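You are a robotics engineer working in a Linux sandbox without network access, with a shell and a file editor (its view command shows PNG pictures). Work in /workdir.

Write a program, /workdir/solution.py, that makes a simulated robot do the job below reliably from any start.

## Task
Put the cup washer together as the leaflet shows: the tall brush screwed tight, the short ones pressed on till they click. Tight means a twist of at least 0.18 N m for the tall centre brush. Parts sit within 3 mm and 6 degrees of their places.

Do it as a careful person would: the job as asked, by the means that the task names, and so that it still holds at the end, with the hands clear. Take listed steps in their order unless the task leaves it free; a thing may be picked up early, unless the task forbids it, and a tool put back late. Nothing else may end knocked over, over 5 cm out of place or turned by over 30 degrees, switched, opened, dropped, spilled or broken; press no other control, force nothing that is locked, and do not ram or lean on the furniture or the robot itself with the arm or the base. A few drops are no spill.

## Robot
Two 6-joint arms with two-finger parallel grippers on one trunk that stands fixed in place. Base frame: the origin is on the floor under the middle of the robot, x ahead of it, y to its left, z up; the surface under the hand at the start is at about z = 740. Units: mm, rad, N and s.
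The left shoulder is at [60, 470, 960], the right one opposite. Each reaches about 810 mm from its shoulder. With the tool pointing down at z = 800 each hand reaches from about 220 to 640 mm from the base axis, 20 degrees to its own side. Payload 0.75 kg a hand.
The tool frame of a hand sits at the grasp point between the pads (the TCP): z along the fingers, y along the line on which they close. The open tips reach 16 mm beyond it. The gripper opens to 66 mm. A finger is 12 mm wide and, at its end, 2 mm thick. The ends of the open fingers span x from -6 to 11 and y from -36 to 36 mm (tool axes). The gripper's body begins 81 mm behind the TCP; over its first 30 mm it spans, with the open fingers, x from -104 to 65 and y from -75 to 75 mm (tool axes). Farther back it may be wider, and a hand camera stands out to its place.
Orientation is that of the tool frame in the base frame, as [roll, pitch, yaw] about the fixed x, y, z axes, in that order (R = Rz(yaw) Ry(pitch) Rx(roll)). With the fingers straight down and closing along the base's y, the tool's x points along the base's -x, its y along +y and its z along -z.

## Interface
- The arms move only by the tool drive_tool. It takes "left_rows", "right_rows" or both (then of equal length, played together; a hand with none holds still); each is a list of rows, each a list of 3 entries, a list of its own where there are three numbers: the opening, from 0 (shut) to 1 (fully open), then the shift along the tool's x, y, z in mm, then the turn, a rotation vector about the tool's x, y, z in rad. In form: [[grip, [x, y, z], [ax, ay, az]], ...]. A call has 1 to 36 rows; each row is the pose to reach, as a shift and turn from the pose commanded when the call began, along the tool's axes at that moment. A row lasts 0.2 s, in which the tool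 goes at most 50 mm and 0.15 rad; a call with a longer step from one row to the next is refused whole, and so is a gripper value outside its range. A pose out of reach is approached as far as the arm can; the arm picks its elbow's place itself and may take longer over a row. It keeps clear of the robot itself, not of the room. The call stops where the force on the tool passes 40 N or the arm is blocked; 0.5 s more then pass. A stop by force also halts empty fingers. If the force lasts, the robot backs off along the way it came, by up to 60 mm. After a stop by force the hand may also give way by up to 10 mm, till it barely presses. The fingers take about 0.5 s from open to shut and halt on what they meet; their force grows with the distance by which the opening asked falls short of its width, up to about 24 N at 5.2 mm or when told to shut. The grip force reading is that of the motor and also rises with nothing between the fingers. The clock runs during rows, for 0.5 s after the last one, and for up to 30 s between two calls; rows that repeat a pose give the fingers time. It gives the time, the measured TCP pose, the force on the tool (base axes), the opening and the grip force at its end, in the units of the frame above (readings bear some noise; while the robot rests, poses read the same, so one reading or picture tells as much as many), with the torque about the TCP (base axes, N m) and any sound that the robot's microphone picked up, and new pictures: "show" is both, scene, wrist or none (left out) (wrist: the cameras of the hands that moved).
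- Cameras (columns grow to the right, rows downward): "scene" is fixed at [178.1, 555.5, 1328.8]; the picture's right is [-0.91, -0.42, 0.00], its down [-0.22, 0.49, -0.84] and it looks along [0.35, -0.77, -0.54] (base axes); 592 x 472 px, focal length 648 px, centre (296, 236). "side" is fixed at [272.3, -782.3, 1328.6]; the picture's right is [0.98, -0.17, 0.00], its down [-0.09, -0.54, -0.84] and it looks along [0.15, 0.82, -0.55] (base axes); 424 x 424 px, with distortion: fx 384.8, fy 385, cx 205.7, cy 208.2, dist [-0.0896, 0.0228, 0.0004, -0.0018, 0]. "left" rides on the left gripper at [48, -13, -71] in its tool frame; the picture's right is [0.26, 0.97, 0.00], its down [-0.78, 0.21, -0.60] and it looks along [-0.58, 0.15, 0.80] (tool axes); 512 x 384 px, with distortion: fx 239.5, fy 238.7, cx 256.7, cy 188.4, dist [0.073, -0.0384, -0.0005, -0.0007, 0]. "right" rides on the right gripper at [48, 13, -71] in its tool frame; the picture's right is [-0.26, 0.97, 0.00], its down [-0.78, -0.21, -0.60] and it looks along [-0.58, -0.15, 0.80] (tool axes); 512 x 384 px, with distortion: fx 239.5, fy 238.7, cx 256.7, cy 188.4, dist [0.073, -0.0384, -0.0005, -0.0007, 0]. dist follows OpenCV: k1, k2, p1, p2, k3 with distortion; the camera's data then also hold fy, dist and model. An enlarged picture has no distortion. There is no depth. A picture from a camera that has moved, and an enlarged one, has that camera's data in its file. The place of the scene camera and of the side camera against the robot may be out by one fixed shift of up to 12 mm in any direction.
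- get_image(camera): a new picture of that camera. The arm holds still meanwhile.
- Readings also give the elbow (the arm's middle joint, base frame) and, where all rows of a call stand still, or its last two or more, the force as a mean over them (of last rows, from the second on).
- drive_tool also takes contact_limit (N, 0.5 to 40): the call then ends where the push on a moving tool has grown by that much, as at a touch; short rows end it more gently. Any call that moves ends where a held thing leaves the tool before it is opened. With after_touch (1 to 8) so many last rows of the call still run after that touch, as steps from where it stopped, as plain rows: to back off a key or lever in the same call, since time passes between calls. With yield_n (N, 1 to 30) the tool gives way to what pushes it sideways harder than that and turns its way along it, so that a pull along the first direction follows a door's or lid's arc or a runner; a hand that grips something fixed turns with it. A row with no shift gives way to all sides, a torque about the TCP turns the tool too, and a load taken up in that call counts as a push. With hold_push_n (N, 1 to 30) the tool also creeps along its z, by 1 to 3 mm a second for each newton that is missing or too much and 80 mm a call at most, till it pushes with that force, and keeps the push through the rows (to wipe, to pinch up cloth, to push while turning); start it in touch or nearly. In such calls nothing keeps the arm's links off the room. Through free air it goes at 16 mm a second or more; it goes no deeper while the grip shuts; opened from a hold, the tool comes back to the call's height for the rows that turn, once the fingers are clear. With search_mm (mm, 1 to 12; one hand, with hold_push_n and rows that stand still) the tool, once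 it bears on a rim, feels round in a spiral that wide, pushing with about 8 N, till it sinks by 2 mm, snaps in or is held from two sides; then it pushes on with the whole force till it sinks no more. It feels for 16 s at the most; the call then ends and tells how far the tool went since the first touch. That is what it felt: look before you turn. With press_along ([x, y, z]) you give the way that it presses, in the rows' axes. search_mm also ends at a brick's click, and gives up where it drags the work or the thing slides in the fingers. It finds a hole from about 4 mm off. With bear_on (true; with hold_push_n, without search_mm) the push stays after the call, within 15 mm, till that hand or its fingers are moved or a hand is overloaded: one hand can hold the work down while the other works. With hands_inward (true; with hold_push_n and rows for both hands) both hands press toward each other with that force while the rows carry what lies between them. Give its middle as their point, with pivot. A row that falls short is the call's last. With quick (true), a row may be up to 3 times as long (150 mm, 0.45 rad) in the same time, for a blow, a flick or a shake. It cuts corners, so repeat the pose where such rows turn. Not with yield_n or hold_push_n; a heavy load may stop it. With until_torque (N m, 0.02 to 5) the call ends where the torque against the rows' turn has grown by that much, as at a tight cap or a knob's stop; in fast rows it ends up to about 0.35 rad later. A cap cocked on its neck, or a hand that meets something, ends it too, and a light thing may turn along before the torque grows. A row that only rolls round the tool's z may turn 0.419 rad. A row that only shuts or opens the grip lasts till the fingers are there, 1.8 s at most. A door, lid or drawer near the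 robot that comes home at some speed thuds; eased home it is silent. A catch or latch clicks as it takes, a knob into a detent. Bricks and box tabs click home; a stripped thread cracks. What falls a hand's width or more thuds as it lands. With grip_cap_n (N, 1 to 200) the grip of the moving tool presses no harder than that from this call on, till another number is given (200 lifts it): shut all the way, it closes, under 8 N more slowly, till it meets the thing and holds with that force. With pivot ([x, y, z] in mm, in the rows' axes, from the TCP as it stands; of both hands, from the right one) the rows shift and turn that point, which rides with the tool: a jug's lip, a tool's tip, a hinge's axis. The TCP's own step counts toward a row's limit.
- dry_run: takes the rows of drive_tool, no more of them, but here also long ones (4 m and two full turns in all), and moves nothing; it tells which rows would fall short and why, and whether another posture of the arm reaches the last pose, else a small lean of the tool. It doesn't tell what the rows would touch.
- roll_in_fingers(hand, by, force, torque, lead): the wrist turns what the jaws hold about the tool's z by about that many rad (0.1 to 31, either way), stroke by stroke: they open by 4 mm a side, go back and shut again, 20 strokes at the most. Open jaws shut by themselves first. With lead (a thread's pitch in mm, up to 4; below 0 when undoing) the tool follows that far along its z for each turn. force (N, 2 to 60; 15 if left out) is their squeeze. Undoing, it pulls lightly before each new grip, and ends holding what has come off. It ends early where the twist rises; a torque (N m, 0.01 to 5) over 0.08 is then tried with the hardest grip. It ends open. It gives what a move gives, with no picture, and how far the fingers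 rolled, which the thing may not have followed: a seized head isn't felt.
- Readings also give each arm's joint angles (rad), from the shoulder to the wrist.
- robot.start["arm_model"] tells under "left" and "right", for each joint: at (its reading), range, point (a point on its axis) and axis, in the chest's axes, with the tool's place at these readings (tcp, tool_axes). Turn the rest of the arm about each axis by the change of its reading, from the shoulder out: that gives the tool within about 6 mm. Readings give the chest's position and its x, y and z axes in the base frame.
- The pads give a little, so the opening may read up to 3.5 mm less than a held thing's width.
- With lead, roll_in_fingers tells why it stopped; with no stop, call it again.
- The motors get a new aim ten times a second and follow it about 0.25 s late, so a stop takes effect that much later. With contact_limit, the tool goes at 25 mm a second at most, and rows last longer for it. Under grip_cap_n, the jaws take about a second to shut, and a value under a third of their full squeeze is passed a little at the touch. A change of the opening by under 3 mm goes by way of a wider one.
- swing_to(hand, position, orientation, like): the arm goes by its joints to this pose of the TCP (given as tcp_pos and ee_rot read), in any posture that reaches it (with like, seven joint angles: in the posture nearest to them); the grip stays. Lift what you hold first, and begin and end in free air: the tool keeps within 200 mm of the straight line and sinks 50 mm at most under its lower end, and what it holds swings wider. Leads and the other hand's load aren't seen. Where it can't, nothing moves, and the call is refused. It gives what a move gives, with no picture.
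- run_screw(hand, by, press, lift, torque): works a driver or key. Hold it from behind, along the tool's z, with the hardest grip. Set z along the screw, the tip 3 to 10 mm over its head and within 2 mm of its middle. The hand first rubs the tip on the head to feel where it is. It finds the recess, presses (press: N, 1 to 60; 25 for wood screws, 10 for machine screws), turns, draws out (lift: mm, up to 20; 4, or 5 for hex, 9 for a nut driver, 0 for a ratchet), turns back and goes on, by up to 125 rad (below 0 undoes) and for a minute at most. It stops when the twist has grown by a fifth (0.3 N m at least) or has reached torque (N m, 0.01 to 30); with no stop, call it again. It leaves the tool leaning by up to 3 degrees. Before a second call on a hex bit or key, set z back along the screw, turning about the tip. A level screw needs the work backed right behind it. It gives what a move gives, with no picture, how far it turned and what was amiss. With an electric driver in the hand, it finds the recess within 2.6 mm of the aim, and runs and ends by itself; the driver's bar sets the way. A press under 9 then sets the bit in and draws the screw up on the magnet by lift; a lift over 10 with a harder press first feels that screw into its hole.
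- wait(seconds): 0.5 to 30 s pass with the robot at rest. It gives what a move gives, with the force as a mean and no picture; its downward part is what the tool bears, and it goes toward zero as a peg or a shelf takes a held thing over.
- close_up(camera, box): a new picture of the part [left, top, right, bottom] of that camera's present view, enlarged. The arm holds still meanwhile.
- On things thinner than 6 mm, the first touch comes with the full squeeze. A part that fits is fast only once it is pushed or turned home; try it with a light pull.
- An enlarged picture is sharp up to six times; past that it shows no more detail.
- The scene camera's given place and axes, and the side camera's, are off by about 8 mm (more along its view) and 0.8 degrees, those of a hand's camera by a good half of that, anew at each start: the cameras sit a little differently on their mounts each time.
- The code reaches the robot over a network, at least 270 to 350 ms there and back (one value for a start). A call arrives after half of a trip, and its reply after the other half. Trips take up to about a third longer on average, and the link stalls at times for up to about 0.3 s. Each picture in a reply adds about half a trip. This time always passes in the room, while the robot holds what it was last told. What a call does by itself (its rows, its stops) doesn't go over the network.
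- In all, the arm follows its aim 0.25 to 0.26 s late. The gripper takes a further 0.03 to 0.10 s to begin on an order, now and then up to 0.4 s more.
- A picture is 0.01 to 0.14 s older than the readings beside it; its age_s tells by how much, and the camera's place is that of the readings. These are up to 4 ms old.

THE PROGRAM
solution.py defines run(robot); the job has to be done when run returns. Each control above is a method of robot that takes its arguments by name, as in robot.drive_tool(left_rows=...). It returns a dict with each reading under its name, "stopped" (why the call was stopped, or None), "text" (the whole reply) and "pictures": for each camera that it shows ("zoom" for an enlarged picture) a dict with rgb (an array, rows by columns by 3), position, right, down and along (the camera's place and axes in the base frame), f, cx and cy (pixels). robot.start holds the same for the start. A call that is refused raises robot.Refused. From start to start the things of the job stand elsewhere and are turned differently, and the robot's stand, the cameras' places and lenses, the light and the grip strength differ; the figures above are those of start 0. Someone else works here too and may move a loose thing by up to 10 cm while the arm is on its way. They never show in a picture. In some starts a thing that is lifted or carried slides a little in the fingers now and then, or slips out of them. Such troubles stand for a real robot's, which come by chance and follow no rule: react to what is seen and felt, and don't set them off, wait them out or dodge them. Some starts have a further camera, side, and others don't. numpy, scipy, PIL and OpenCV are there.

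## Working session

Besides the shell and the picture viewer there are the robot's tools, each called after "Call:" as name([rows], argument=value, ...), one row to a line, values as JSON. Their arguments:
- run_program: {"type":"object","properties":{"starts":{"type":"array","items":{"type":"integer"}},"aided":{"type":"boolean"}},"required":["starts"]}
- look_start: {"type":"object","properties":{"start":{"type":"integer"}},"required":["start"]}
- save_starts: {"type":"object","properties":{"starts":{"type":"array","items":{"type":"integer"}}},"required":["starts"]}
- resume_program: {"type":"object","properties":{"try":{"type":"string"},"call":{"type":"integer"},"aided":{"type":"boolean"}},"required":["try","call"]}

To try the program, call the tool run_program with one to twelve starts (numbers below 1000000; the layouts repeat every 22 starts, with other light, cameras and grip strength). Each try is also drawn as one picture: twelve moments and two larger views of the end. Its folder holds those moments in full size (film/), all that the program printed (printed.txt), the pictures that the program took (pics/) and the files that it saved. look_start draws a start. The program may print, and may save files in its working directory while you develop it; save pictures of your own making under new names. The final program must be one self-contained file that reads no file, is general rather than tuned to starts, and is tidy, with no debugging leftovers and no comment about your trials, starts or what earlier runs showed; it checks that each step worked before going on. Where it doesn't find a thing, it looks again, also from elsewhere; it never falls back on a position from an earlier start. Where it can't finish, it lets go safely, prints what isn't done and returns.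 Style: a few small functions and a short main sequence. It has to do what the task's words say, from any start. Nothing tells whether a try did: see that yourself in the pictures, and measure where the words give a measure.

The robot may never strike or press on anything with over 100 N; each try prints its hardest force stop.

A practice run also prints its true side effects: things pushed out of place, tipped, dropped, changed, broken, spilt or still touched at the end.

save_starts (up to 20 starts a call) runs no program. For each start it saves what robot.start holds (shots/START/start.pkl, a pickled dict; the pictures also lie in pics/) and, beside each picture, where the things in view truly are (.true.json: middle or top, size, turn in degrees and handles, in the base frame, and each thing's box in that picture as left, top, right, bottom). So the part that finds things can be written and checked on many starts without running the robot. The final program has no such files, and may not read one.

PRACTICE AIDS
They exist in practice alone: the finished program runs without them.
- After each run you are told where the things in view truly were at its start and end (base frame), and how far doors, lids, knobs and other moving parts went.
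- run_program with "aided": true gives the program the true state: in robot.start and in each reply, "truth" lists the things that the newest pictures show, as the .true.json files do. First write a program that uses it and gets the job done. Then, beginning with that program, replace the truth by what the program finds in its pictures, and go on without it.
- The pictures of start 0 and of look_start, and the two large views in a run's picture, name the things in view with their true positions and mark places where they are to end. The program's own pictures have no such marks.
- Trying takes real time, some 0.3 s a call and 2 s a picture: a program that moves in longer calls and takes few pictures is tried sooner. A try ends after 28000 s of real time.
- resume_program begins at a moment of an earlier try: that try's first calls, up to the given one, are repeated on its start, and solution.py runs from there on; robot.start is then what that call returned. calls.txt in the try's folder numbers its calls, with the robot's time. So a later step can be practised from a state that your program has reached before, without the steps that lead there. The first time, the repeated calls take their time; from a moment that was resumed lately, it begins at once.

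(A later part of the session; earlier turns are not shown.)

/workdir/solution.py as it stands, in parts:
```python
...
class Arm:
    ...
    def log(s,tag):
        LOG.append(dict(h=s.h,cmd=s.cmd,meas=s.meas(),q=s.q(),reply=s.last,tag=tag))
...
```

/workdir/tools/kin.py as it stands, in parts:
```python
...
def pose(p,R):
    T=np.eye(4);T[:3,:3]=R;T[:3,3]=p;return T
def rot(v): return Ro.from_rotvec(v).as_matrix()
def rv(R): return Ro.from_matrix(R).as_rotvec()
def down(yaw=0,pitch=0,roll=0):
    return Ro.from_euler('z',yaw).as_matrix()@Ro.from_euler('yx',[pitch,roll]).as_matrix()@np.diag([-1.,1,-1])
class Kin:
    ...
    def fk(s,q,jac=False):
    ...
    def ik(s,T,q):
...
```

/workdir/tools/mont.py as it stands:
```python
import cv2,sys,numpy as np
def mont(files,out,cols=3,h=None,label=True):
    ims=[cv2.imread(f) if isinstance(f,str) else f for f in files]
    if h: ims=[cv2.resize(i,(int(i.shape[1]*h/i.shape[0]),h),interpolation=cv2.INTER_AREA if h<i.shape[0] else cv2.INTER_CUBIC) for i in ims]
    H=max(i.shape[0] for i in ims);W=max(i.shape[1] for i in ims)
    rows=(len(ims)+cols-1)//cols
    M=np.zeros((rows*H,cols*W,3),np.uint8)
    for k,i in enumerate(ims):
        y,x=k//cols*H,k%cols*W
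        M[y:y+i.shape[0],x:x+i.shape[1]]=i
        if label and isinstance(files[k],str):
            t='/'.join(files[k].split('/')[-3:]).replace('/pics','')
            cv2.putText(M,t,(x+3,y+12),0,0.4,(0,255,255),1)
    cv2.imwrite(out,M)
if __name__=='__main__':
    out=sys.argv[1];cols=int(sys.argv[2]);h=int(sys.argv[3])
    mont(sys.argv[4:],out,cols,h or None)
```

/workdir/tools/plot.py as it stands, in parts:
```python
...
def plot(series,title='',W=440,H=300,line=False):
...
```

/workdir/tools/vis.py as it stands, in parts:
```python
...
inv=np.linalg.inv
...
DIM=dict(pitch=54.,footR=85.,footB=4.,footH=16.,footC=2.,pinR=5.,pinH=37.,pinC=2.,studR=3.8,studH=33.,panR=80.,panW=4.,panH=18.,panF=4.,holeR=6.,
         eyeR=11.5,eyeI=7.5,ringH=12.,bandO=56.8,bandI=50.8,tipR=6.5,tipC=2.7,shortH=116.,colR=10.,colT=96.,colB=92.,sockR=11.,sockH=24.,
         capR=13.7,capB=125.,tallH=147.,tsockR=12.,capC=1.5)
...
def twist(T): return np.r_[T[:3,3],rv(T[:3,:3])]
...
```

Call:
run_program(starts=[12], aided=true)

```text
start 12: the program ran to its end; ended at 518 s after 374 calls; force stops 1, the hardest at 42 N; side effects: none; picture: runs/005_start12/film.png
truly, at the start (base frame, mm): cup washer foot middle [535.0, -15.0, 759.0], turned -90.0 degrees; splash pan middle [368.0, -139.0, 749.0], turned -81.0 degrees; tie ring middle [358.0, 35.0, 746.0], turned -45.0 degrees; tall centre brush middle [460.0, 160.0, 821.0], turned 90.0 degrees; short side brush middle [318.0, 160.0, 806.0], turned 90.0 degrees; short side brush middle [386.0, 160.0, 806.0], turned 90.0 degrees; short side brush middle [534.0, 160.0, 806.0], turned 90.0 degrees; short side brush middle [602.0, 160.0, 806.0], turned 90.0 degrees; noodle box middle [385.0, -300.0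, 757.0], turned -2.0 degrees; brush rack middle [460.0, 160.0, 750.0], turned -90.0 degrees; mustard tub middle [535.0, -300.0, 760.0], turned -90.0 degrees; broth pack middle [365.0, -395.0, 772.0], turned -84.0 degrees; kimchi jar middle [500.0, -390.0, 770.0], turned -90.0 degrees; cup washer leaflet middle [741.0, -25.0, 873.0], turned -91.0 degrees
truly, at the end (base frame, mm): cup washer foot middle [535.0, -15.0, 759.0], turned -90.0 degrees; splash pan middle [368.0, -139.0, 749.0], turned -81.0 degrees; tie ring middle [358.0, 35.0, 746.0], turned -45.0 degrees; tall centre brush middle [460.0, 160.0, 821.0], turned 90.0 degrees; short side brush middle [318.0, 160.0, 806.0], turned 90.0 degrees; short side brush middle [386.0, 160.0, 806.0], turned 90.0 degrees; short side brush middle [534.0, 160.0, 806.0], turned 90.0 degrees; short side brush middle [602.0, 160.0, 806.0], turned 90.0 degrees; mustard tub middle [535.0, -300.0, 760.0], turned -90.0 degrees; noodle box middle [385.0, -300.0, 757.0], turned -2.0 degrees; kimchi jar middle [500.0, -390.0, 770.0], turned -90.0 degrees; broth pack middle [365.0, -395.0, 772.0], turned -84.0 degrees; brown carton left wall middle [450.0, -540.0, 748.0], turned to 2.0 degrees (shut 90.0, open 0.0); brown carton left top flap middle [540.0, -540.0, 748.0], turned to 0.0 degrees (shut 90.0, open 0.0); brown carton left bottom flap middle [360.0, -540.0, 748.0], turned to 0.0 degrees (shut 90.0, open 0.0); cup washer leaflet middle [741.0, -25.0, 873.0], turned -91.0 degrees
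truly, parts that move: brown carton left bottom flap turns from 90 (shut) to 0 (open) degrees: 0 at the start, 0 to 0 on the way, 0 at the end; brown carton front bottom flap turns from 90 (shut) to 0 (open) degrees: 0 at the start, 0 to 0 on the way, 0 at the end; brown carton left wall turns from 90 (shut) to 0 (open) degrees: 2 at the start, 2 to 2 on the way, 2 at the end; brown carton left top flap turns from 90 (shut) to 0 (open) degrees: 0 at the start, 0 to 0 on the way, 0 at the end
```

```bash
cd /workdir; cat > tmp/sysid3.py <<'EOF'
import pickle,sys
sys.path.insert(0,'tools')
from kin import *;from plot import plot;from mont import mont
s,L=pickle.load(open(f'runs/005_start12/log.pkl','rb'));h='right';k=Kin(s,h)
print({l for e in L for l in e['reply']['text'].split('\n') if not l.startswith(('t:','left_','right_','chest','left joints','right joints'))})
l=[e for e in L if isinstance(e['tag'],tuple)]
E=np.array([e['q']-k.ik(e['cmd'],0) for e in l])*1000;S=np.array([e['tag'][0] for e in l]);X=np.array([e['tag'][1] for e in l]);q=np.array([e['q'] for e in l])
lev=np.array([-k.fk(x,True)[1][2] for x in q])
F=np.c_[np.ones(len(q)),lev[:,1]-lev[:,2],lev[:,2]-lev[:,4],lev[:,4]]
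for j in range(6):
    for d in(1,-1):
        m=S[:,j]==d;f=F[m] if j==1 else F[m][:,[0,2,3]] if j==2 else F[m][:,[0,3]] if j==4 else F[m][:,:1]
        c=np.linalg.lstsq(f,E[m,j],rcond=None)[0];r=E[m,j]-f@c;print(j,d,c[0].round(1),c[1:]*1000,r.std().round(2),np.array([r[X[m]==x].mean() for x in np.unique(X)]))
mont([plot([(lev[S[:,j]==d,j if j in(1,2,4) else 1],E[S[:,j]==d,j]) for d in(1,-1)],f'j{j}',H=250) for j in range(6)],'tmp/a.png',3)
for e in L:
    if e['tag']=='press': print(e['cmd'][2,3],e['meas'][:3,3],((e['q']-k.ik(e['cmd'],0))*1000)[[1,2,4]].round(),e['reply']['right_force'],e['reply']['stopped'] or '')
print(-k.fk(L[-3]['q'],True)[1][2])
EOF
rm -f tmp/a.png; python tmp/sysid3.py
```

```text
{'stops so far: 1, the hardest at 42 N', 'stopped in row 3 (right hand): the force on the tool passed its limit at 42 N (the readings are from after the stop); the commanded pose is now the measured one'}
0 1 -2.4 [] 1.8 [-0.22 -0.1   0.28  0.04]
0 -1 2.0 [] 1.79 [ 0.41  0.36 -0.44 -0.33]
1 1 -11.2 [31.53 30.91 16.5 ] 2.43 [-0.6  -0.23  0.33  0.5 ]
1 -1 9.1 [90.2  65.33 20.36] 1.77 [ 0.18  0.3  -0.35 -0.12]
2 1 -4.2 [18.18  3.51] 3.55 [-1.08 -0.42  0.36  1.14]
2 -1 4.8 [25.67 -4.99] 3.93 [ 1.1   0.81 -0.7  -1.21]
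3 1 -1.6 [] 4.35 [-0.06 -0.68  0.06  0.68]
3 -1 2.9 [] 5.68 [ 0.69 -0.06  0.45 -1.08]
4 1 -3.5 [27.66] 3.44 [ 0.12 -0.3  -0.02  0.2 ]
4 -1 3.0 [17.95] 4.01 [ 0.91 -0.21 -0.38 -0.32]
5 1 -2.8 [] 5.37 [-2.12  0.24  0.65  1.23]
5 -1 1.4 [] 6.0 [ 1.44 -0.   -0.69 -0.75]
780.0 [ 456.4 -224.3  776. ] [ 2. 12.  2.] [-6.8, -5.0, 4.3] 
775.0 [ 456.6 -223.9  770.9] [ 4. 10.  2.] [-6.3, -4.2, 4.2] 
770.0 [ 457.  -223.   766.7] [2. 9. 0.] [-4.5, -3.5, 4.1] 
765.0 [ 456.6 -223.2  761.7] [2. 9. 2.] [-5.1, -3.9, 4.5] 
760.0 [ 456.7 -223.1  757. ] [2. 9. 3.] [-6.3, -4.7, 6.9] 
755.0 [ 456.8 -223.1  756.8] [-8.  8. 14.] [-8.4, -5.6, 14.6] 
750.0 [ 457.  -223.1  756.6] [-18.   8.  24.] [-12.8, -8.4, 23.4] 
745.0 [ 457.1 -223.1  756.5] [-28.   8.  34.] [-16.9, -11.0, 32.1] 
740.0 [ 460.3 -227.1  757.8] [-42.   9.  44.] [2.8, -1.0, 2.8] stopped in row 3 (right hand): the force on the tool passed its limit at 42 N (the readings are from after the stop); the commanded pose is now the measured one
[ -0.   467.73 227.21   0.11  -2.69  -0.  ]
```

View /workdir/tmp/a.png

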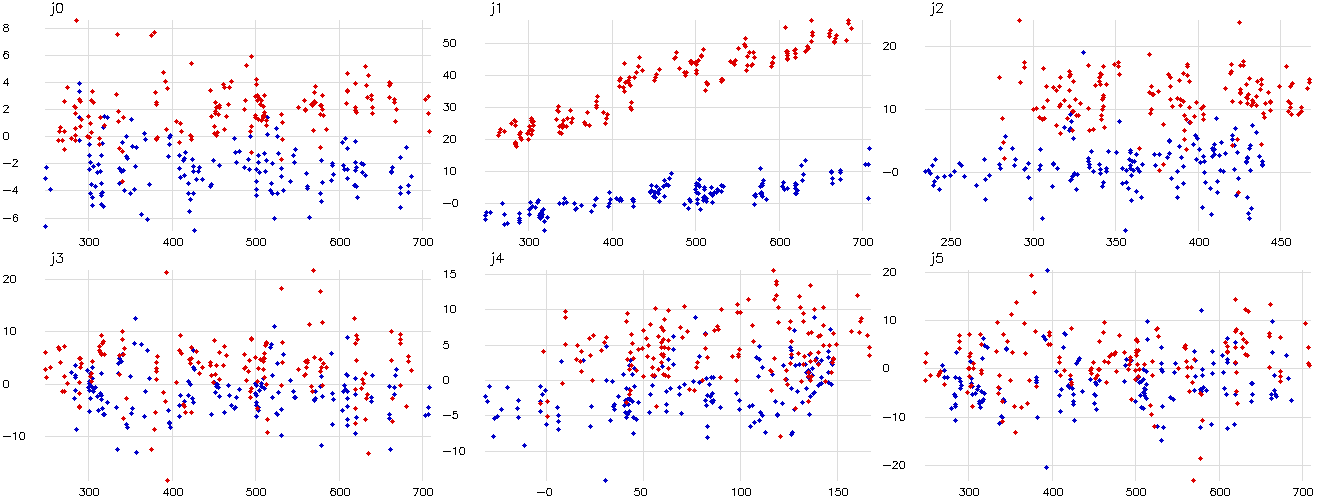

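```bash
cd /workdir; cat >> tmp/sysid3.py <<'EOF'
G=E.reshape(-1,2,4,6);Sg=S.reshape(-1,2,4,6)[:,0,0]
print('within',G.std(2,ddof=1).mean((0,1)))
w=(G[:,1].mean(1)-G[:,0].mean(1))*Sg;print('width',w.mean(0),w.std(0));print('mid',G.mean((1,2)).mean(0),G.mean((1,2)).std(0))
print(G[0].round(1).reshape(8,6))
EOF
python tmp/sysid3.py | tail -11
cat > tools/arm.py <<'EOF'
import pickle
from kin import *
from vis import twist,nudge,inv
LOG=[]
def lean(az,tilt,roll=0): return down(az,-tilt)@rot([0,0,roll])
class Arm:
    def __init__(s,robot,h,dq=None,model=None):
        s.r=robot;s.h=h;s.last=robot.start;s.grip=1.;s.k=Kin(model or robot.start,h);s.dq=np.zeros(6) if dq is None else np.radians(dq)
        s.sync()
    def sync(s):
        q=s.q();s.cmd=s.k.fk(q-s.band(q)[0])
    def meas(s): return pose(s.last[s.h+'_tcp_pos'],Ro.from_euler('xyz',s.last[s.h+'_ee_rot']).as_matrix())
    def q(s): return s.k.ik(s.meas(),0)
    def true(s): return s.k.fk(s.q()+s.dq)
    def az(s,p): return np.arctan2(p[1]-s.k.pt[1,1],p[0]-s.k.pt[1,0])
    def band(s,q):
        lev=-s.k.fk(q,True)[1][2]/1000;f=np.array([1,lev[1]-lev[2],lev[2]-lev[4],lev[4]])
        lo=f@[-11.2,31.5,31,16.5];hi=f@[9.1,90,65,20]
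        return np.array([0,(lo+hi)/2,22*f[2],0,23*f[3],0])/1000,np.array([2.3,(hi-lo)/2,5,2.5,3,2.5])/1000
    def swing(s,T):
        q=s.k.ik(T,0)-s.dq;C=s.k.fk(q-s.band(q)[0]);s.goal=T
        s.last=s.r.swing_to(hand=s.h,position=list(C[:3,3]),orientation=list(Ro.from_matrix(C[:3,:3]).as_euler('xyz')),like=list(np.insert(q,2,0)));s.cmd=C;s.log('swing')
    def send(s,Q,tag='',**kw):
        Ts=[s.k.fk(q) for q in Q];X=[twist(inv(s.cmd)@T) for T in Ts]
        s.last=s.r.drive_tool(**{s.h+'_rows':[[s.grip,list(x[:3]),list(x[3:])] for x in X]},**kw);s.cmd=Ts[-1]
        if s.last['stopped']: s.cmd=s.meas()
        s.log(tag)
    def go(s,T,step=25,tag='go',**kw):
        A=s.true();d=T[:3,3]-A[:3,3];w=rv(T[:3,:3]@A[:3,:3].T);s.goal=T
        n=int(max(np.linalg.norm(d)/step,np.linalg.norm(w)/0.09))+1
        if n>33:
            s.go(pose(A[:3,3]+d/2,rot(w/2)@A[:3,:3]),step);return s.go(T,step,tag,**kw)
        Q=np.array([s.k.ik(pose(A[:3,3]+d*k/n,rot(w*k/n)@A[:3,:3]),0)-s.dq for k in range(n+1)]);C=[]
        for a,b in zip(Q,Q[1:]):
            mid,half=s.band(b);lead=half*np.clip((b-a)*n/.001,-1,1)
            if not C: C.append(a-mid+lead)
            C.append(b-mid+lead)
        s.send(C+[C[-1],b-mid],tag,**kw)
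    def settle(s,T,**kw):
        s.go(T,**kw)
        for i in range(3):
            if np.linalg.norm(s.true()[:3,3]-T[:3,3])<1: break
            s.cmd=s.k.fk(s.k.ik(s.cmd,0)+.7*(s.q()-(s.k.ik(T,0)-s.dq)));s.go(T,tag='fix')
    def jaws(s,g,**kw):
        s.grip=g;s.send([s.k.ik(s.cmd,0)]*3,'jaws',**kw)
    def log(s,tag):
        L=s.last;T=s.true();G=s.goal
        x=[l for l in L['text'].split('\n') if not l.startswith(('t:','left_','right_','chest','left joints','right joints'))]
        print(s.h[0],L['t'],tag,T[:3,3].round(1),'err',(T[:3,3]-G[:3,3]).round(1),np.degrees(rv(T[:3,:3]@G[:3,:3].T)).round(1),'F',L[s.h+'_force'],L[s.h+'_wrist_torque'][2],L[s.h+'_width'],*x)
        LOG.append(dict(h=s.h,cmd=s.cmd,meas=s.meas(),q=s.q(),reply=s.last,tag=tag))
    def pic(s,box=(0,0,512,384),tag='pic'):
        r=s.r.close_up(camera=s.h,box=[int(b) for b in box])
        p=list(r['pictures'].values())[0]
        LOG.append(dict(h=s.h,cmd=s.cmd,meas=s.meas(),q=s.q(),reply=s.last,pic=p,box=box,tag=tag,truth=r.get('truth')))
        return r
def zoom(robot,cam,P,mm=250,start=None):
    p=(start or robot.start)['pictures'][cam];d=np.array(P)-p['position'];z=d@p['along'];u=p['cx']+p['f']*(d@p['right'])/z;v=p['cy']+p['f']*(d@p['down'])/z;h=mm/2*p['f']/z
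    H,W=p['rgb'].shape[:2]
    return robot.close_up(camera=cam,box=[int(max(0,u-h)),int(max(0,v-h)),int(min(W,u+h)),int(min(H,v+h))])
def tell(robot,*names):
    r=robot.get_image(camera='scene');out=[t for t in r['truth'] if any(n in t['name'] for n in names)]
    print('  TRUE',[(t['name'][:5],t['centre'],t['yaw'],t['tilt']) for t in out]);return out
EOF
cat > solution.py <<'EOF'
import sys
sys.path.insert(0,'/workdir/tools')
from arm import *
def run(robot):
    L=Arm(robot,'left',[-.21,.83,-.3,0,.67,-1.65]);R=Arm(robot,'right',[1.43,1.5,-1.65,-4.82,1.7,-2.17])
    L.swing(pose([300,400,1060],down()))
    R.swing(pose([400,-150,950],lean(.75,.4)))
    p=np.array([535,-69,771.]);O=lean(R.az(p),.55)
    R.jaws(.5)
    R.settle(pose(p+[0,0,60],O));R.pic()
    R.settle(pose(p+[0,0,7],O),step=8);R.pic();zoom(robot,'scene',p)
    R.jaws(0);R.pic();zoom(robot,'scene',p)
    T=R.true();u=np.array([0,-1,0]);q=R.q();p0=T[:3,3]
    for d in range(5,70,5):
        G=pose(p0+u*d,T[:3,:3]);R.go(G,step=5)
        tell(robot,'foot')
        if R.last['stopped'] or np.linalg.norm(R.last['right_force'])>30: break
    R.go(R.true());R.jaws(.5);R.go(pose(R.true()[:3,3]+[0,0,100],O))
EOF
```

```text
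within [1.27 1.56 2.53 3.8  2.88 4.19]
width [ 4.39 35.32 10.57  4.5   5.93  4.21] [1.79 7.35 3.79 4.43 4.01 5.48]
mid [-0.2  19.89  6.45  0.64  1.56 -0.69] [0.92 7.15 1.92 1.99 1.81 2.23]
[[-1.2  4.8  0.1 -0.7 -4.1 -5.1]
 [-2.7  7.4 -2.8 -1.1 -0.8 -2.9]
 [-1.9  5.9 -0.9 -4.5 -3.  -1.8]
 [-2.4  6.3 -1.5 -0.2 -2.2 -2.3]
 [ 2.2 48.5 10.3  2.8  4.9  0. ]
 [ 2.7 49.7  7.5  1.6  3.6  4.4]
 [ 2.1 49.1 10.5  1.9  0.   4.9]
 [ 2.  51.8  6.2  4.3  6.4  4.3]]
```

Call:
run_program(starts=[12], aided=true)

```text
start 12: the program ran to its end; ended at 63 s after 43 calls; force stops 0; side effects: none; picture: runs/006_start12/film.png
truly, at the start (base frame, mm): cup washer foot middle [535.0, -15.0, 759.0], turned -90.0 degrees; splash pan middle [368.0, -139.0, 749.0], turned -81.0 degrees; tie ring middle [358.0, 35.0, 746.0], turned -45.0 degrees; tall centre brush middle [460.0, 160.0, 821.0], turned 90.0 degrees; short side brush middle [318.0, 160.0, 806.0], turned 90.0 degrees; short side brush middle [386.0, 160.0, 806.0], turned 90.0 degrees; short side brush middle [534.0, 160.0, 806.0], turned 90.0 degrees; short side brush middle [602.0, 160.0, 806.0], turned 90.0 degrees; noodle box middle [385.0, -300.0, 757.0], turned -2.0 degrees; brush rack middle [460.0, 160.0, 750.0], turned -90.0 degrees; mustard tub middle [535.0, -300.0, 760.0], turned -90.0 degrees; broth pack middle [365.0, -395.0, 772.0], turned -84.0 degrees; kimchi jar middle [500.0, -390.0, 770.0], turned -90.0 degrees; cup washer leaflet middle [741.0, -25.0, 873.0], turned -91.0 degrees
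truly, at the end (base frame, mm): cup washer foot middle [526.0, -60.0, 759.0], turned -94.0 degrees; splash pan middle [368.0, -139.0, 749.0], turned -81.0 degrees; tie ring middle [358.0, 35.0, 746.0], turned -45.0 degrees; tall centre brush middle [460.0, 160.0, 821.0], turned 90.0 degrees; short side brush middle [318.0, 160.0, 806.0], turned 90.0 degrees; short side brush middle [386.0, 160.0, 806.0], turned 90.0 degrees; short side brush middle [534.0, 160.0, 806.0], turned 90.0 degrees; short side brush middle [602.0, 160.0, 806.0], turned 90.0 degrees; mustard tub middle [535.0, -300.0, 760.0], turned -90.0 degrees; cup washer leaflet middle [741.0, -25.0, 873.0], turned -91.0 degrees; noodle box middle [385.0, -300.0, 757.0], turned -2.0 degrees; brush rack middle [460.0, 160.0, 750.0], turned -90.0 degrees; broth pack middle [365.0, -395.0, 772.0], turned -84.0 degrees; brown carton left top flap middle [540.0, -540.0, 748.0], turned to 0.0 degrees (shut 90.0, open 0.0)
truly, parts that move: brown carton left bottom flap turns from 90 (shut) to 0 (open) degrees: 0 at the start, 0 to 0 on the way, 0 at the end; brown carton left wall turns from 90 (shut) to 0 (open) degrees: 2 at the start, 2 to 2 on the way, 2 at the end; brown carton left top flap turns from 90 (shut) to 0 (open) degrees: 0 at the start, 0 to 0 on the way, 0 at the end
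-3.7, -3.4] -0.02 32.9
r 16.4 go [534.6 -68.5 778.4] err [-0.4  0.5  0.4] [-0.   0.   0.2] F [7.0, 5.3, -1.2] 0.05 32.9
r 18.8 jaws [535.6 -69.8 778.7] err [ 0.6 -0.8  0.7] [ 0.   0.  -0.2] F [-0.5, -2.0, 0.2] -0.11 9.6
r 21.6 go [534.9 -70.8 778.6] err [-0.7  4.1 -0.1] [ 0.5 -0.4  0.3] F [12.7, 12.5, -0.1] -0.09 9.7
  TRUE [('cup w', [535.0, -16.0, 759.0], -90.0, 0)]
r 23.9 go [532.6 -72.7 778.7] err [-3.   7.1 -0.1] [ 0.5 -0.2  0.3] F [2.6, 5.1, -0.9] -0.1 9.7
  TRUE [('cup w', [533.0, -18.0, 759.0], -91.0, 0)]
r 26.4 go [530.3 -74.9 778.8] err [-5.3  9.9  0.1] [ 0.8 -0.2  0.8] F [3.2, 8.9, -0.5] -0.08 9.7
  TRUE [('cup w', [532.0, -20.0, 759.0], -92.0, 0)]
r 29.2 go [528.  -77.8 778.9] err [-7.7 12.   0.2] [ 0.5 -0.2  1.2] F [6.3, 11.9, -0.8] -0.02 9.7
  TRUE [('cup w', [531.0, -23.0, 759.0], -93.0, 0)]
r 32.0 go [526.7 -80.4 779. ] err [-9.  14.5  0.3] [ 0.8 -0.1  1. ] F [4.3, 12.3, -0.2] -0.04 9.7
  TRUE [('cup w', [530.0, -25.0, 759.0], -94.0, 0)]
r 35.0 go [525.1 -84.4 779.1] err [-10.5  15.4   0.4] [0.6 0.1 1.2] F [-5.4, 5.8, -0.1] -0.06 9.7
  TRUE [('cup w', [529.0, -30.0, 759.0], -95.0, 0)]
r 38.0 go [524.6 -86.8 779. ] err [-11.   18.    0.2] [ 0.9 -0.1  1.6] F [6.7, 15.0, -0.5] -0.05 9.7
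  TRUE [('cup w', [528.0, -32.0, 759.0], -95.0, 0)]
r 41.2 go [523.6 -90.6 778.9] err [-12.1  19.2   0.2] [ 0.6 -0.1  1.8] F [6.7, 16.4, -1.0] 0.12 9.7
  TRUE [('cup w', [528.0, -36.0, 759.0], -95.0, 0)]
r 44.2 go [522.9 -95.5 779.2] err [-12.8  19.3   0.5] [ 0.5 -0.1  2.1] F [-0.4, 11.6, 1.4] -0.03 9.7
  TRUE [('cup w', [527.0, -40.0, 759.0], -95.0, 0)]
r 47.4 go [ 522.2 -100.2  779.5] err [-13.5  19.6   0.8] [ 0.7 -0.1  2. ] F [-1.9, 11.3, -0.9] -0.04 9.7
  TRUE [('cup w', [527.0, -45.0, 759.0], -95.0, 0)]
r 50.6 go [ 522.1 -105.   779.3] err [-13.5  19.8   0.5] [ 0.4 -0.1  2.3] F [-3.0, 9.9, 0.7] -0.07 9.7
  TRUE [('cup w', [526.0, -50.0, 759.0], -95.0, 0)]
r 53.8 go [ 522.6 -109.4  779.1] err [-13.1  20.4   0.4] [0.7 0.1 1.8] F [-2.6, 10.8, -0.9] -0.13 9.7
  TRUE [('cup w', [526.0, -54.0, 759.0], -94.0, 0)]
r 56.9 go [ 522.8 -114.5  779.5] err [-12.8  20.3   0.7] [ 0.6 -0.   1.8] F [-4.3, 8.2, -0.2] -0.12 9.7
  TRUE [('cup w', [526.0, -59.0, 759.0], -94.0, 0)]
r 59.0 go [ 522.7 -114.5  779.6] err [-0.1  0.   0.1] [-0.1  0.1 -0.1] F [0.3, 0.0, 0.5] -0.02 9.7
r 60.5 jaws [ 522.7 -114.6  779.7] err [-0.1 -0.1  0.2] [-0.1 -0.  -0.1] F [-0.7, 0.1, -2.0] -0.05 32.5
r 62.9 go [ 522.2 -114.1  877.3] err [-0.5  0.5 -2.4] [-0.1  0.4 -0. ] F [2.2, 1.3, -1.2] 0.1 32.5
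```

```bash
cd /workdir; head -22 runs/006_start12/printed.txt
```

```text
l 1.4 swing [ 303.   398.3 1060.3] err [ 3.  -1.7  0.3] [0.2 0.3 0.1] F [9.4, -3.8, 4.0] 0.01 65.9
r 3.5 swing [ 400.  -148.   943.3] err [-0.   2.  -6.7] [-0.4  0.7 -0.1] F [9.4, 10.0, -1.7] 0.01 66.0
r 5.1 jaws [ 400.4 -148.8  943.2] err [ 0.4  1.2 -6.8] [-0.5  0.6 -0. ] F [6.5, 6.3, -2.6] -0.02 32.9
r 8.1 go [534.6 -69.7 833.2] err [-0.4 -0.7  2.2] [ 0.1 -0.1 -0.3] F [-8.0, -6.7, -1.9] -0.02 32.9
r 9.8 fix [535.9 -68.6 830.9] err [ 0.9  0.4 -0.1] [ 0.  -0.1  0.1] F [2.2, 1.2, 0.2] 0.06 32.9
r 11.4 fix [535.4 -68.7 829.6] err [ 0.4  0.3 -1.4] [ 0.  -0.1  0. ] F [6.2, 4.0, -1.2] 0.02 32.9
r 13.0 fix [533.3 -69.6 828.7] err [-1.7 -0.6 -2.3] [-0.3  0.5 -0.1] F [-3.3, -3.7, -3.4] -0.02 32.9
r 16.4 go [534.6 -68.5 778.4] err [-0.4  0.5  0.4] [-0.   0.   0.2] F [7.0, 5.3, -1.2] 0.05 32.9
r 18.8 jaws [535.6 -69.8 778.7] err [ 0.6 -0.8  0.7] [ 0.   0.  -0.2] F [-0.5, -2.0, 0.2] -0.11 9.6
r 21.6 go [534.9 -70.8 778.6] err [-0.7  4.1 -0.1] [ 0.5 -0.4  0.3] F [12.7, 12.5, -0.1] -0.09 9.7
  TRUE [('cup w', [535.0, -16.0, 759.0], -90.0, 0)]
r 23.9 go [532.6 -72.7 778.7] err [-3.   7.1 -0.1] [ 0.5 -0.2  0.3] F [2.6, 5.1, -0.9] -0.1 9.7
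  TRUE [('cup w', [533.0, -18.0, 759.0], -91.0, 0)]
r 26.4 go [530.3 -74.9 778.8] err [-5.3  9.9  0.1] [ 0.8 -0.2  0.8] F [3.2, 8.9, -0.5] -0.08 9.7
  TRUE [('cup w', [532.0, -20.0, 759.0], -92.0, 0)]
r 29.2 go [528.  -77.8 778.9] err [-7.7 12.   0.2] [ 0.5 -0.2  1.2] F [6.3, 11.9, -0.8] -0.02 9.7
  TRUE [('cup w', [531.0, -23.0, 759.0], -93.0, 0)]
r 32.0 go [526.7 -80.4 779. ] err [-9.  14.5  0.3] [ 0.8 -0.1  1. ] F [4.3, 12.3, -0.2] -0.04 9.7
  TRUE [('cup w', [530.0, -25.0, 759.0], -94.0, 0)]
r 35.0 go [525.1 -84.4 779.1] err [-10.5  15.4   0.4] [0.6 0.1 1.2] F [-5.4, 5.8, -0.1] -0.06 9.7
  TRUE [('cup w', [529.0, -30.0, 759.0], -95.0, 0)]
r 38.0 go [524.6 -86.8 779. ] err [-11.   18.    0.2] [ 0.9 -0.1  1.6] F [6.7, 15.0, -0.5] -0.05 9.7
```

```bash
cd /workdir
cat > solution.py <<'EOF'
import sys
sys.path.insert(0,'/workdir/tools')
from arm import *
Z=np.array([0,0,1.])
def d(a): return np.array([np.cos(a),np.sin(a),0])
def run(robot):
    L=Arm(robot,'left',[-.21,.83,-.3,0,.67,-1.65]);R=Arm(robot,'right',[1.43,1.5,-1.65,-4.82,1.7,-2.17])
    L.swing(pose([300,400,1060],down()))
    R.swing(pose([358,-50,950],lean(1.0,.2,.8)))
    R.jaws(.4)
    p=np.array([358,35-54,758.]);O=down(0)
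    R.go(pose(p+40*Z,O));R.pic()
    R.go(pose(p,O),step=8);R.pic()
    R.jaws(0);R.pic();R.go(pose(p+70*Z,O));R.pic();tell(robot,'ring');zoom(robot,'scene',p+70*Z)
    p=np.array([530,-245,760.]);R.go(pose(p+70*Z,O));R.go(pose(p,O),step=8);R.jaws(.4);R.go(pose(p+70*Z,O));tell(robot,'ring')
    p=np.array([535,-15,775.]);O=lean(R.az(p),.6)
    R.go(pose(p+50*Z,O));R.go(pose(p,O),step=8);R.jaws(0);R.pic();zoom(robot,'scene',p)
    p0=R.true()[:3,3];p1=np.array([380,35,p0[2]]);bias=np.zeros(6)
    for f in list(np.linspace(0,1,12)[1:])+[1,1]:
        R.goal=pose(p0+f*(p1-p0),O);q=R.k.ik(R.goal,0)-R.dq;c0=R.k.ik(R.cmd,0);c1=q-R.band(q)[0]+bias
        R.send([c0+(c1-c0)*k/4 for k in range(1,5)],'drag');bias+=.7*(q-R.q())
    tell(robot,'foot')
    R.go(R.true());R.jaws(.4);R.go(pose(R.true()[:3,3]+[0,0,70],O))
    pan=tell(robot,'pan')[0];foot=tell(robot,'foot')[0]
    a=np.radians(pan['yaw']-45);p=np.r_[pan['centre'][:2],762]+78*d(a);O=down(a+np.pi/2)
    R.go(pose(p+50*Z,O));R.pic();R.go(pose(p,O),step=8);R.jaws(0);R.pic();R.go(pose(p+60*Z,O));R.pic();tell(robot,'pan');zoom(robot,'scene',p+60*Z)
    a=np.radians(foot['yaw']-45);p=np.r_[foot['centre'][:2],762+16]+78*d(a);O=down(a+np.pi/2)
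    R.go(pose(p+45*Z,O));R.go(pose(p+28*Z,O));R.pic();t=tell(robot,'pan')[0]
    p[:2]+=np.array(foot['centre'][:2])-t['centre'][:2]
    R.go(pose(p+25*Z,O));tell(robot,'pan');R.go(pose(p,O),step=3);tell(robot,'pan');R.pic()
    R.jaws(.3);R.go(pose(p+80*Z,O));tell(robot,'pan','foot')
    pickle.dump((robot.start,LOG),open('log.pkl','wb'))
EOF
```

```text
(no output)
```

Call:
run_program(starts=[12], aided=true)

```text
start 12: the program ran to its end; ended at 94 s after 63 calls; force stops 0; side effects: none; picture: runs/007_start12/film.png
truly, at the start (base frame, mm): cup washer foot middle [535.0, -15.0, 759.0], turned -90.0 degrees; splash pan middle [368.0, -139.0, 749.0], turned -81.0 degrees; tie ring middle [358.0, 35.0, 746.0], turned -45.0 degrees; tall centre brush middle [460.0, 160.0, 821.0], turned 90.0 degrees; short side brush middle [318.0, 160.0, 806.0], turned 90.0 degrees; short side brush middle [386.0, 160.0, 806.0], turned 90.0 degrees; short side brush middle [534.0, 160.0, 806.0], turned 90.0 degrees; short side brush middle [602.0, 160.0, 806.0], turned 90.0 degrees; noodle box middle [385.0, -300.0, 757.0], turned -2.0 degrees; brush rack middle [460.0, 160.0, 750.0], turned -90.0 degrees; mustard tub middle [535.0, -300.0, 760.0], turned -90.0 degrees; broth pack middle [365.0, -395.0, 772.0], turned -84.0 degrees; kimchi jar middle [500.0, -390.0, 770.0], turned -90.0 degrees; cup washer leaflet middle [741.0, -25.0, 873.0], turned -91.0 degrees
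truly, at the end (base frame, mm): cup washer foot middle [376.0, 34.0, 759.0], turned -91.0 degrees; splash pan middle [376.0, 34.0, 765.0], turned -91.0 degrees; tie ring middle [528.0, -189.0, 746.0], turned -45.0 degrees; tall centre brush middle [460.0, 160.0, 821.0], turned 90.0 degrees; short side brush middle [318.0, 160.0, 806.0], turned 90.0 degrees; short side brush middle [386.0, 160.0, 806.0], turned 90.0 degrees; short side brush middle [534.0, 160.0, 806.0], turned 90.0 degrees; short side brush middle [602.0, 160.0, 806.0], turned 90.0 degrees; brush rack middle [460.0, 160.0, 750.0], turned -90.0 degrees; noodle box middle [385.0, -300.0, 757.0], turned -2.0 degrees; mustard tub middle [535.0, -300.0, 760.0], turned -90.0 degrees; broth pack middle [365.0, -395.0, 772.0], turned -84.0 degrees; cup washer leaflet middle [741.0, -25.0, 873.0], turned -91.0 degrees; kimchi jar middle [500.0, -390.0, 770.0], turned -90.0 degrees
truly, parts that move: brown carton left top flap turns from 90 (shut) to 0 (open) degrees: 0 at the start, 0 to 0 on the way, 0 at the end; brown carton left wall turns from 90 (shut) to 0 (open) degrees: 2 at the start, 2 to 2 on the way, 2 at the end; brown carton front top flap turns from 90 (shut) to 0 (open) degrees: 0 at the start, 0 to 0 on the way, 0 at the end; brown carton left bottom flap turns from 90 (shut) to 0 (open) degrees: 0 at the start, 0 to 0 on the way, 0 at the end; brown carton front bottom flap turns from 90 (shut) to 0 (open) degrees: 0 at the start, 0 to 0 on the way, 0 at the end
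.1 778.6] err [ 2.5 -0.4  0.6] [ 0.3 -0.3 -0.1] F [23.2, 5.1, -0.2] 0.09 7.1
r 48.1 drag [435.7  17.7 778.4] err [-1.2  0.6  0.5] [-0.4  0.2 -0.3] F [18.2, 1.0, -0.3] 0.1 7.1
r 49.7 drag [425.   19.7 778.2] err [ 2.4 -1.8  0.2] [ 0.   0.3 -0.1] F [20.9, 3.4, 0.3] 0.04 7.1
r 51.3 drag [410.6  25.1 778.5] err [ 2.2 -1.   0.6] [ 0.1 -0.1 -0.3] F [23.0, 7.1, 0.9] 0.02 7.1
r 53.0 drag [393.4  30.4 778.5] err [-0.8 -0.1  0.5] [ 0.3 -0.2 -0.2] F [20.7, 3.2, 0.6] 0.04 7.1
r 54.6 drag [381.8  34.6 778.5] err [ 1.8 -0.4  0.6] [ 0.1 -0.  -0. ] F [20.9, 3.9, 0.2] 0.08 7.1
r 56.2 drag [380.7  34.9 778.5] err [ 0.7 -0.1  0.6] [ 0.1 -0.2 -0.1] F [22.6, 5.7, -0.2] -0.02 7.1
r 57.8 drag [379.8  34.8 778.6] err [-0.2 -0.2  0.7] [ 0.2 -0.2 -0.1] F [21.4, 7.5, 0.6] -0.08 7.1
  TRUE [('cup w', [378.0, 34.0, 759.0], -91.0, 0)]
r 60.0 go [377.6  35.2 778.5] err [-2.2  0.4 -0.2] [-0.4  0.2 -0. ] F [-3.3, -2.8, -0.7] -0.11 7.1
r 61.5 jaws [378.8  36.  779.6] err [-1.   1.2  1. ] [-0.1 -0.3  0. ] F [-1.1, -1.7, 0.7] -0.12 26.4
r 63.5 go [378.8  36.  847.5] err [-0.1 -0.1 -2.1] [-0.   0.1 -0.3] F [-0.1, 0.1, -2.0] -0.03 26.4
  TRUE [('splas', [368.0, -139.0, 749.0], -81.0, 0)]
  TRUE [('cup w', [376.0, 34.0, 759.0], -91.0, 0)]
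r 69.3 go [ 321.6 -202.5  811.8] err [-0.6 -0.4 -0.2] [-0.2  0.1 -0.1] F [-1.8, -0.7, -2.9] 0.01 26.4
r 72.5 go [ 322.6 -202.5  762. ] err [ 0.5 -0.4  0. ] [-0.1  0.1 -0.1] F [-1.9, -1.7, -1.4] 0.04 26.4
r 74.0 jaws [ 323.3 -201.9  761.9] err [ 1.1  0.2 -0.1] [ 0.  -0.  -0.1] F [4.0, 1.6, 0.5] 0.04 2.0
r 76.5 go [ 320.5 -203.   819.7] err [-1.6 -0.9 -2.3] [-0.3  0.1 -0.1] F [-0.7, -0.7, -3.4] 0.0 2.0
  TRUE [('splas', [366.0, -140.0, 805.0], -81.0, 1)]
r 81.2 go [320.  -21.2 823.2] err [ 0.1 -1.   0.2] [-0.2 -0.2 -0. ] F [-2.5, -5.8, -2.2] -0.02 2.0
r 82.8 go [320.  -20.  806.1] err [0.1 0.1 0.1] [-0.1  0.1 -0. ] F [0.1, 0.1, -1.4] -0.02 2.0
  TRUE [('splas', [377.0, 35.0, 793.0], -91.0, 1)]
r 85.4 go [319.7 -20.8 803.6] err [0.8 0.4 0.6] [ 0.  -0.2  0. ] F [3.6, 5.4, -1.5] -0.01 2.0
  TRUE [('splas', [377.0, 34.0, 791.0], -91.0, 0)]
r 89.0 go [318.8 -21.8 777.6] err [-0.1 -0.6 -0.4] [-0.2 -0.1  0. ] F [0.5, 0.6, -2.0] 0.0 2.0
  TRUE [('splas', [376.0, 34.0, 765.0], -91.0, 0)]
r 91.5 jaws [318.7 -21.3 777.7] err [-0.2 -0.1 -0.3] [-0.1  0.   0.1] F [2.4, 4.7, -1.3] 0.0 20.0
r 93.8 go [318.5 -21.9 856.8] err [-0.4 -0.7 -1.2] [-0.2  0.1  0. ] F [0.3, 1.6, -1.5] 0.0 20.0
  TRUE [('cup w', [376.0, 34.0, 759.0], -91.0, 0), ('splas', [376.0, 34.0, 765.0], -91.0, 0)]
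```

```bash
cd /workdir; head -30 runs/007_start12/printed.txt | cut -c1-110; tail -1 runs/007_start12/calls.txt;  python tools/mont.py tmp/a.png 4 330 runs/007_start12/pics/*zoom.png
```

```text
l 1.4 swing [ 303.   398.3 1060.3] err [ 3.  -1.7  0.3] [0.2 0.3 0.1] F [9.4, -3.8, 4.0] 0.01 65.9
r 3.0 swing [358.3 -48.7 948.1] err [ 0.3  1.3 -1.9] [-0.5 -0.1 -0.1] F [6.8, 10.7, 0.7] -0.01 66.0
r 4.5 jaws [358.3 -48.7 947.7] err [ 0.3  1.3 -2.3] [-0.3 -0.1 -0.1] F [6.0, 8.2, 0.3] -0.01 26.3
r 7.3 go [357.6 -18.7 801.1] err [-0.4  0.3  3.1] [ 0.2 -0.1 -0.1] F [-7.0, -10.0, -1.5] -0.03 26.3
r 10.5 go [359.  -18.7 758.1] err [1.  0.3 0.1] [-0.1 -0.1 -0.1] F [5.1, 7.4, -0.7] 0.03 26.3
r 12.4 jaws [358.8 -18.3 757.6] err [ 0.8  0.7 -0.4] [ 0.2 -0.1 -0.1] F [7.4, 10.0, -0.4] 0.0 5.0
r 14.9 go [357.9 -19.7 826.9] err [-0.1 -0.7 -1.1] [-0.  -0.1  0. ] F [1.4, 3.6, -2.1] 0.0 5.0
  TRUE [('tie r', [357.0, 36.0, 815.0], -44.0, 0)]
r 20.3 go [ 529.4 -244.9  829.2] err [-0.6  0.1 -0.8] [ 0.   0.3 -0.2] F [-0.5, -0.1, -0.3] -0.07 4.9
r 23.6 go [ 530.4 -244.3  761. ] err [0.4 0.7 1. ] [-0.   0.  -0.1] F [-4.8, -1.4, -0.3] 0.03 4.9
r 25.0 jaws [ 531.2 -244.4  760.6] err [1.2 0.6 0.6] [ 0.2 -0.3 -0.1] F [2.7, 1.3, -1.1] -0.05 26.1
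r 27.1 go [ 531.1 -245.2  828.7] err [ 1.1 -0.2 -1.3] [-0.1 -0.1 -0. ] F [6.9, 2.5, -0.5] 0.0 26.1
  TRUE [('tie r', [528.0, -189.0, 746.0], -45.0, 0)]
r 31.2 go [535.3 -14.9 827.1] err [0.3 0.1 2.1] [ 0.1 -0.  -0.2] F [-4.1, -4.5, -1.3] -0.01 26.1
r 34.0 go [535.7 -14.3 777.8] err [0.7 0.7 2.8] [ 0.3 -0.3 -0.2] F [0.9, 0.5, 0.1] 0.09 26.1
r 35.5 jaws [536.3 -14.4 777.9] err [1.3 0.6 2.9] [ 0.3 -0.4 -0.2] F [8.1, 7.0, -0.1] -0.01 7.1
r 38.2 drag [534.9 -15.3 778.1] err [12.8 -5.4  0.2] [ 0.5 -1.  -0.8] F [25.6, 17.6, -5.7] 0.04 7.1
r 39.9 drag [522.7 -18.1 778.3] err [ 14.8 -12.6   0.4] [-0.1 -0.5 -1.5] F [27.3, 11.9, 1.0] 0.1 7.1
r 41.6 drag [501.9 -10.6 778.2] err [ 8.2 -9.6  0.3] [-0.5 -0.1 -1. ] F [23.8, 5.8, 0.4] 0.04 7.1
r 43.2 drag [483.7  -0.5 778.4] err [ 4.2 -4.   0.5] [-0.2 -0.1 -0.2] F [20.0, 2.5, -0.2] -0.04 7.1
r 44.9 drag [465.4   7.7 778.2] err [ 0.1 -0.3  0.3] [ 0.3 -0.1  0.1] F [23.8, 7.3, -0.1] 0.05 7.1
r 46.5 drag [453.5  12.1 778.6] err [ 2.5 -0.4  0.6] [ 0.3 -0.3 -0.1] F [23.2, 5.1, -0.2] 0.09 7.1
r 48.1 drag [435.7  17.7 778.4] err [-1.2  0.6  0.5] [-0.4  0.2 -0.3] F [18.2, 1.0, -0.3] 0.1 7.1
r 49.7 drag [425.   19.7 778.2] err [ 2.4 -1.8  0.2] [ 0.   0.3 -0.1] F [20.9, 3.4, 0.3] 0.04 7.1
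r 51.3 drag [410.6  25.1 778.5] err [ 2.2 -1.   0.6] [ 0.1 -0.1 -0.3] F [23.0, 7.1, 0.9] 0.02 7.1
r 53.0 drag [393.4  30.4 778.5] err [-0.8 -0.1  0.5] [ 0.3 -0.2 -0.2] F [20.7, 3.2, 0.6] 0.04 7.1
r 54.6 drag [381.8  34.6 778.5] err [ 1.8 -0.4  0.6] [ 0.1 -0.  -0. ] F [20.9, 3.9, 0.2] 0.08 7.1
r 56.2 drag [380.7  34.9 778.5] err [ 0.7 -0.1  0.6] [ 0.1 -0.2 -0.1] F [22.6, 5.7, -0.2] -0.02 7.1
r 57.8 drag [379.8  34.8 778.6] err [-0.2 -0.2  0.7] [ 0.2 -0.2 -0.1] F [21.4, 7.5, 0.6] -0.08 7.1
  TRUE [('cup w', [378.0, 34.0, 759.0], -91.0, 0)]
63 94.1 s get_image
```

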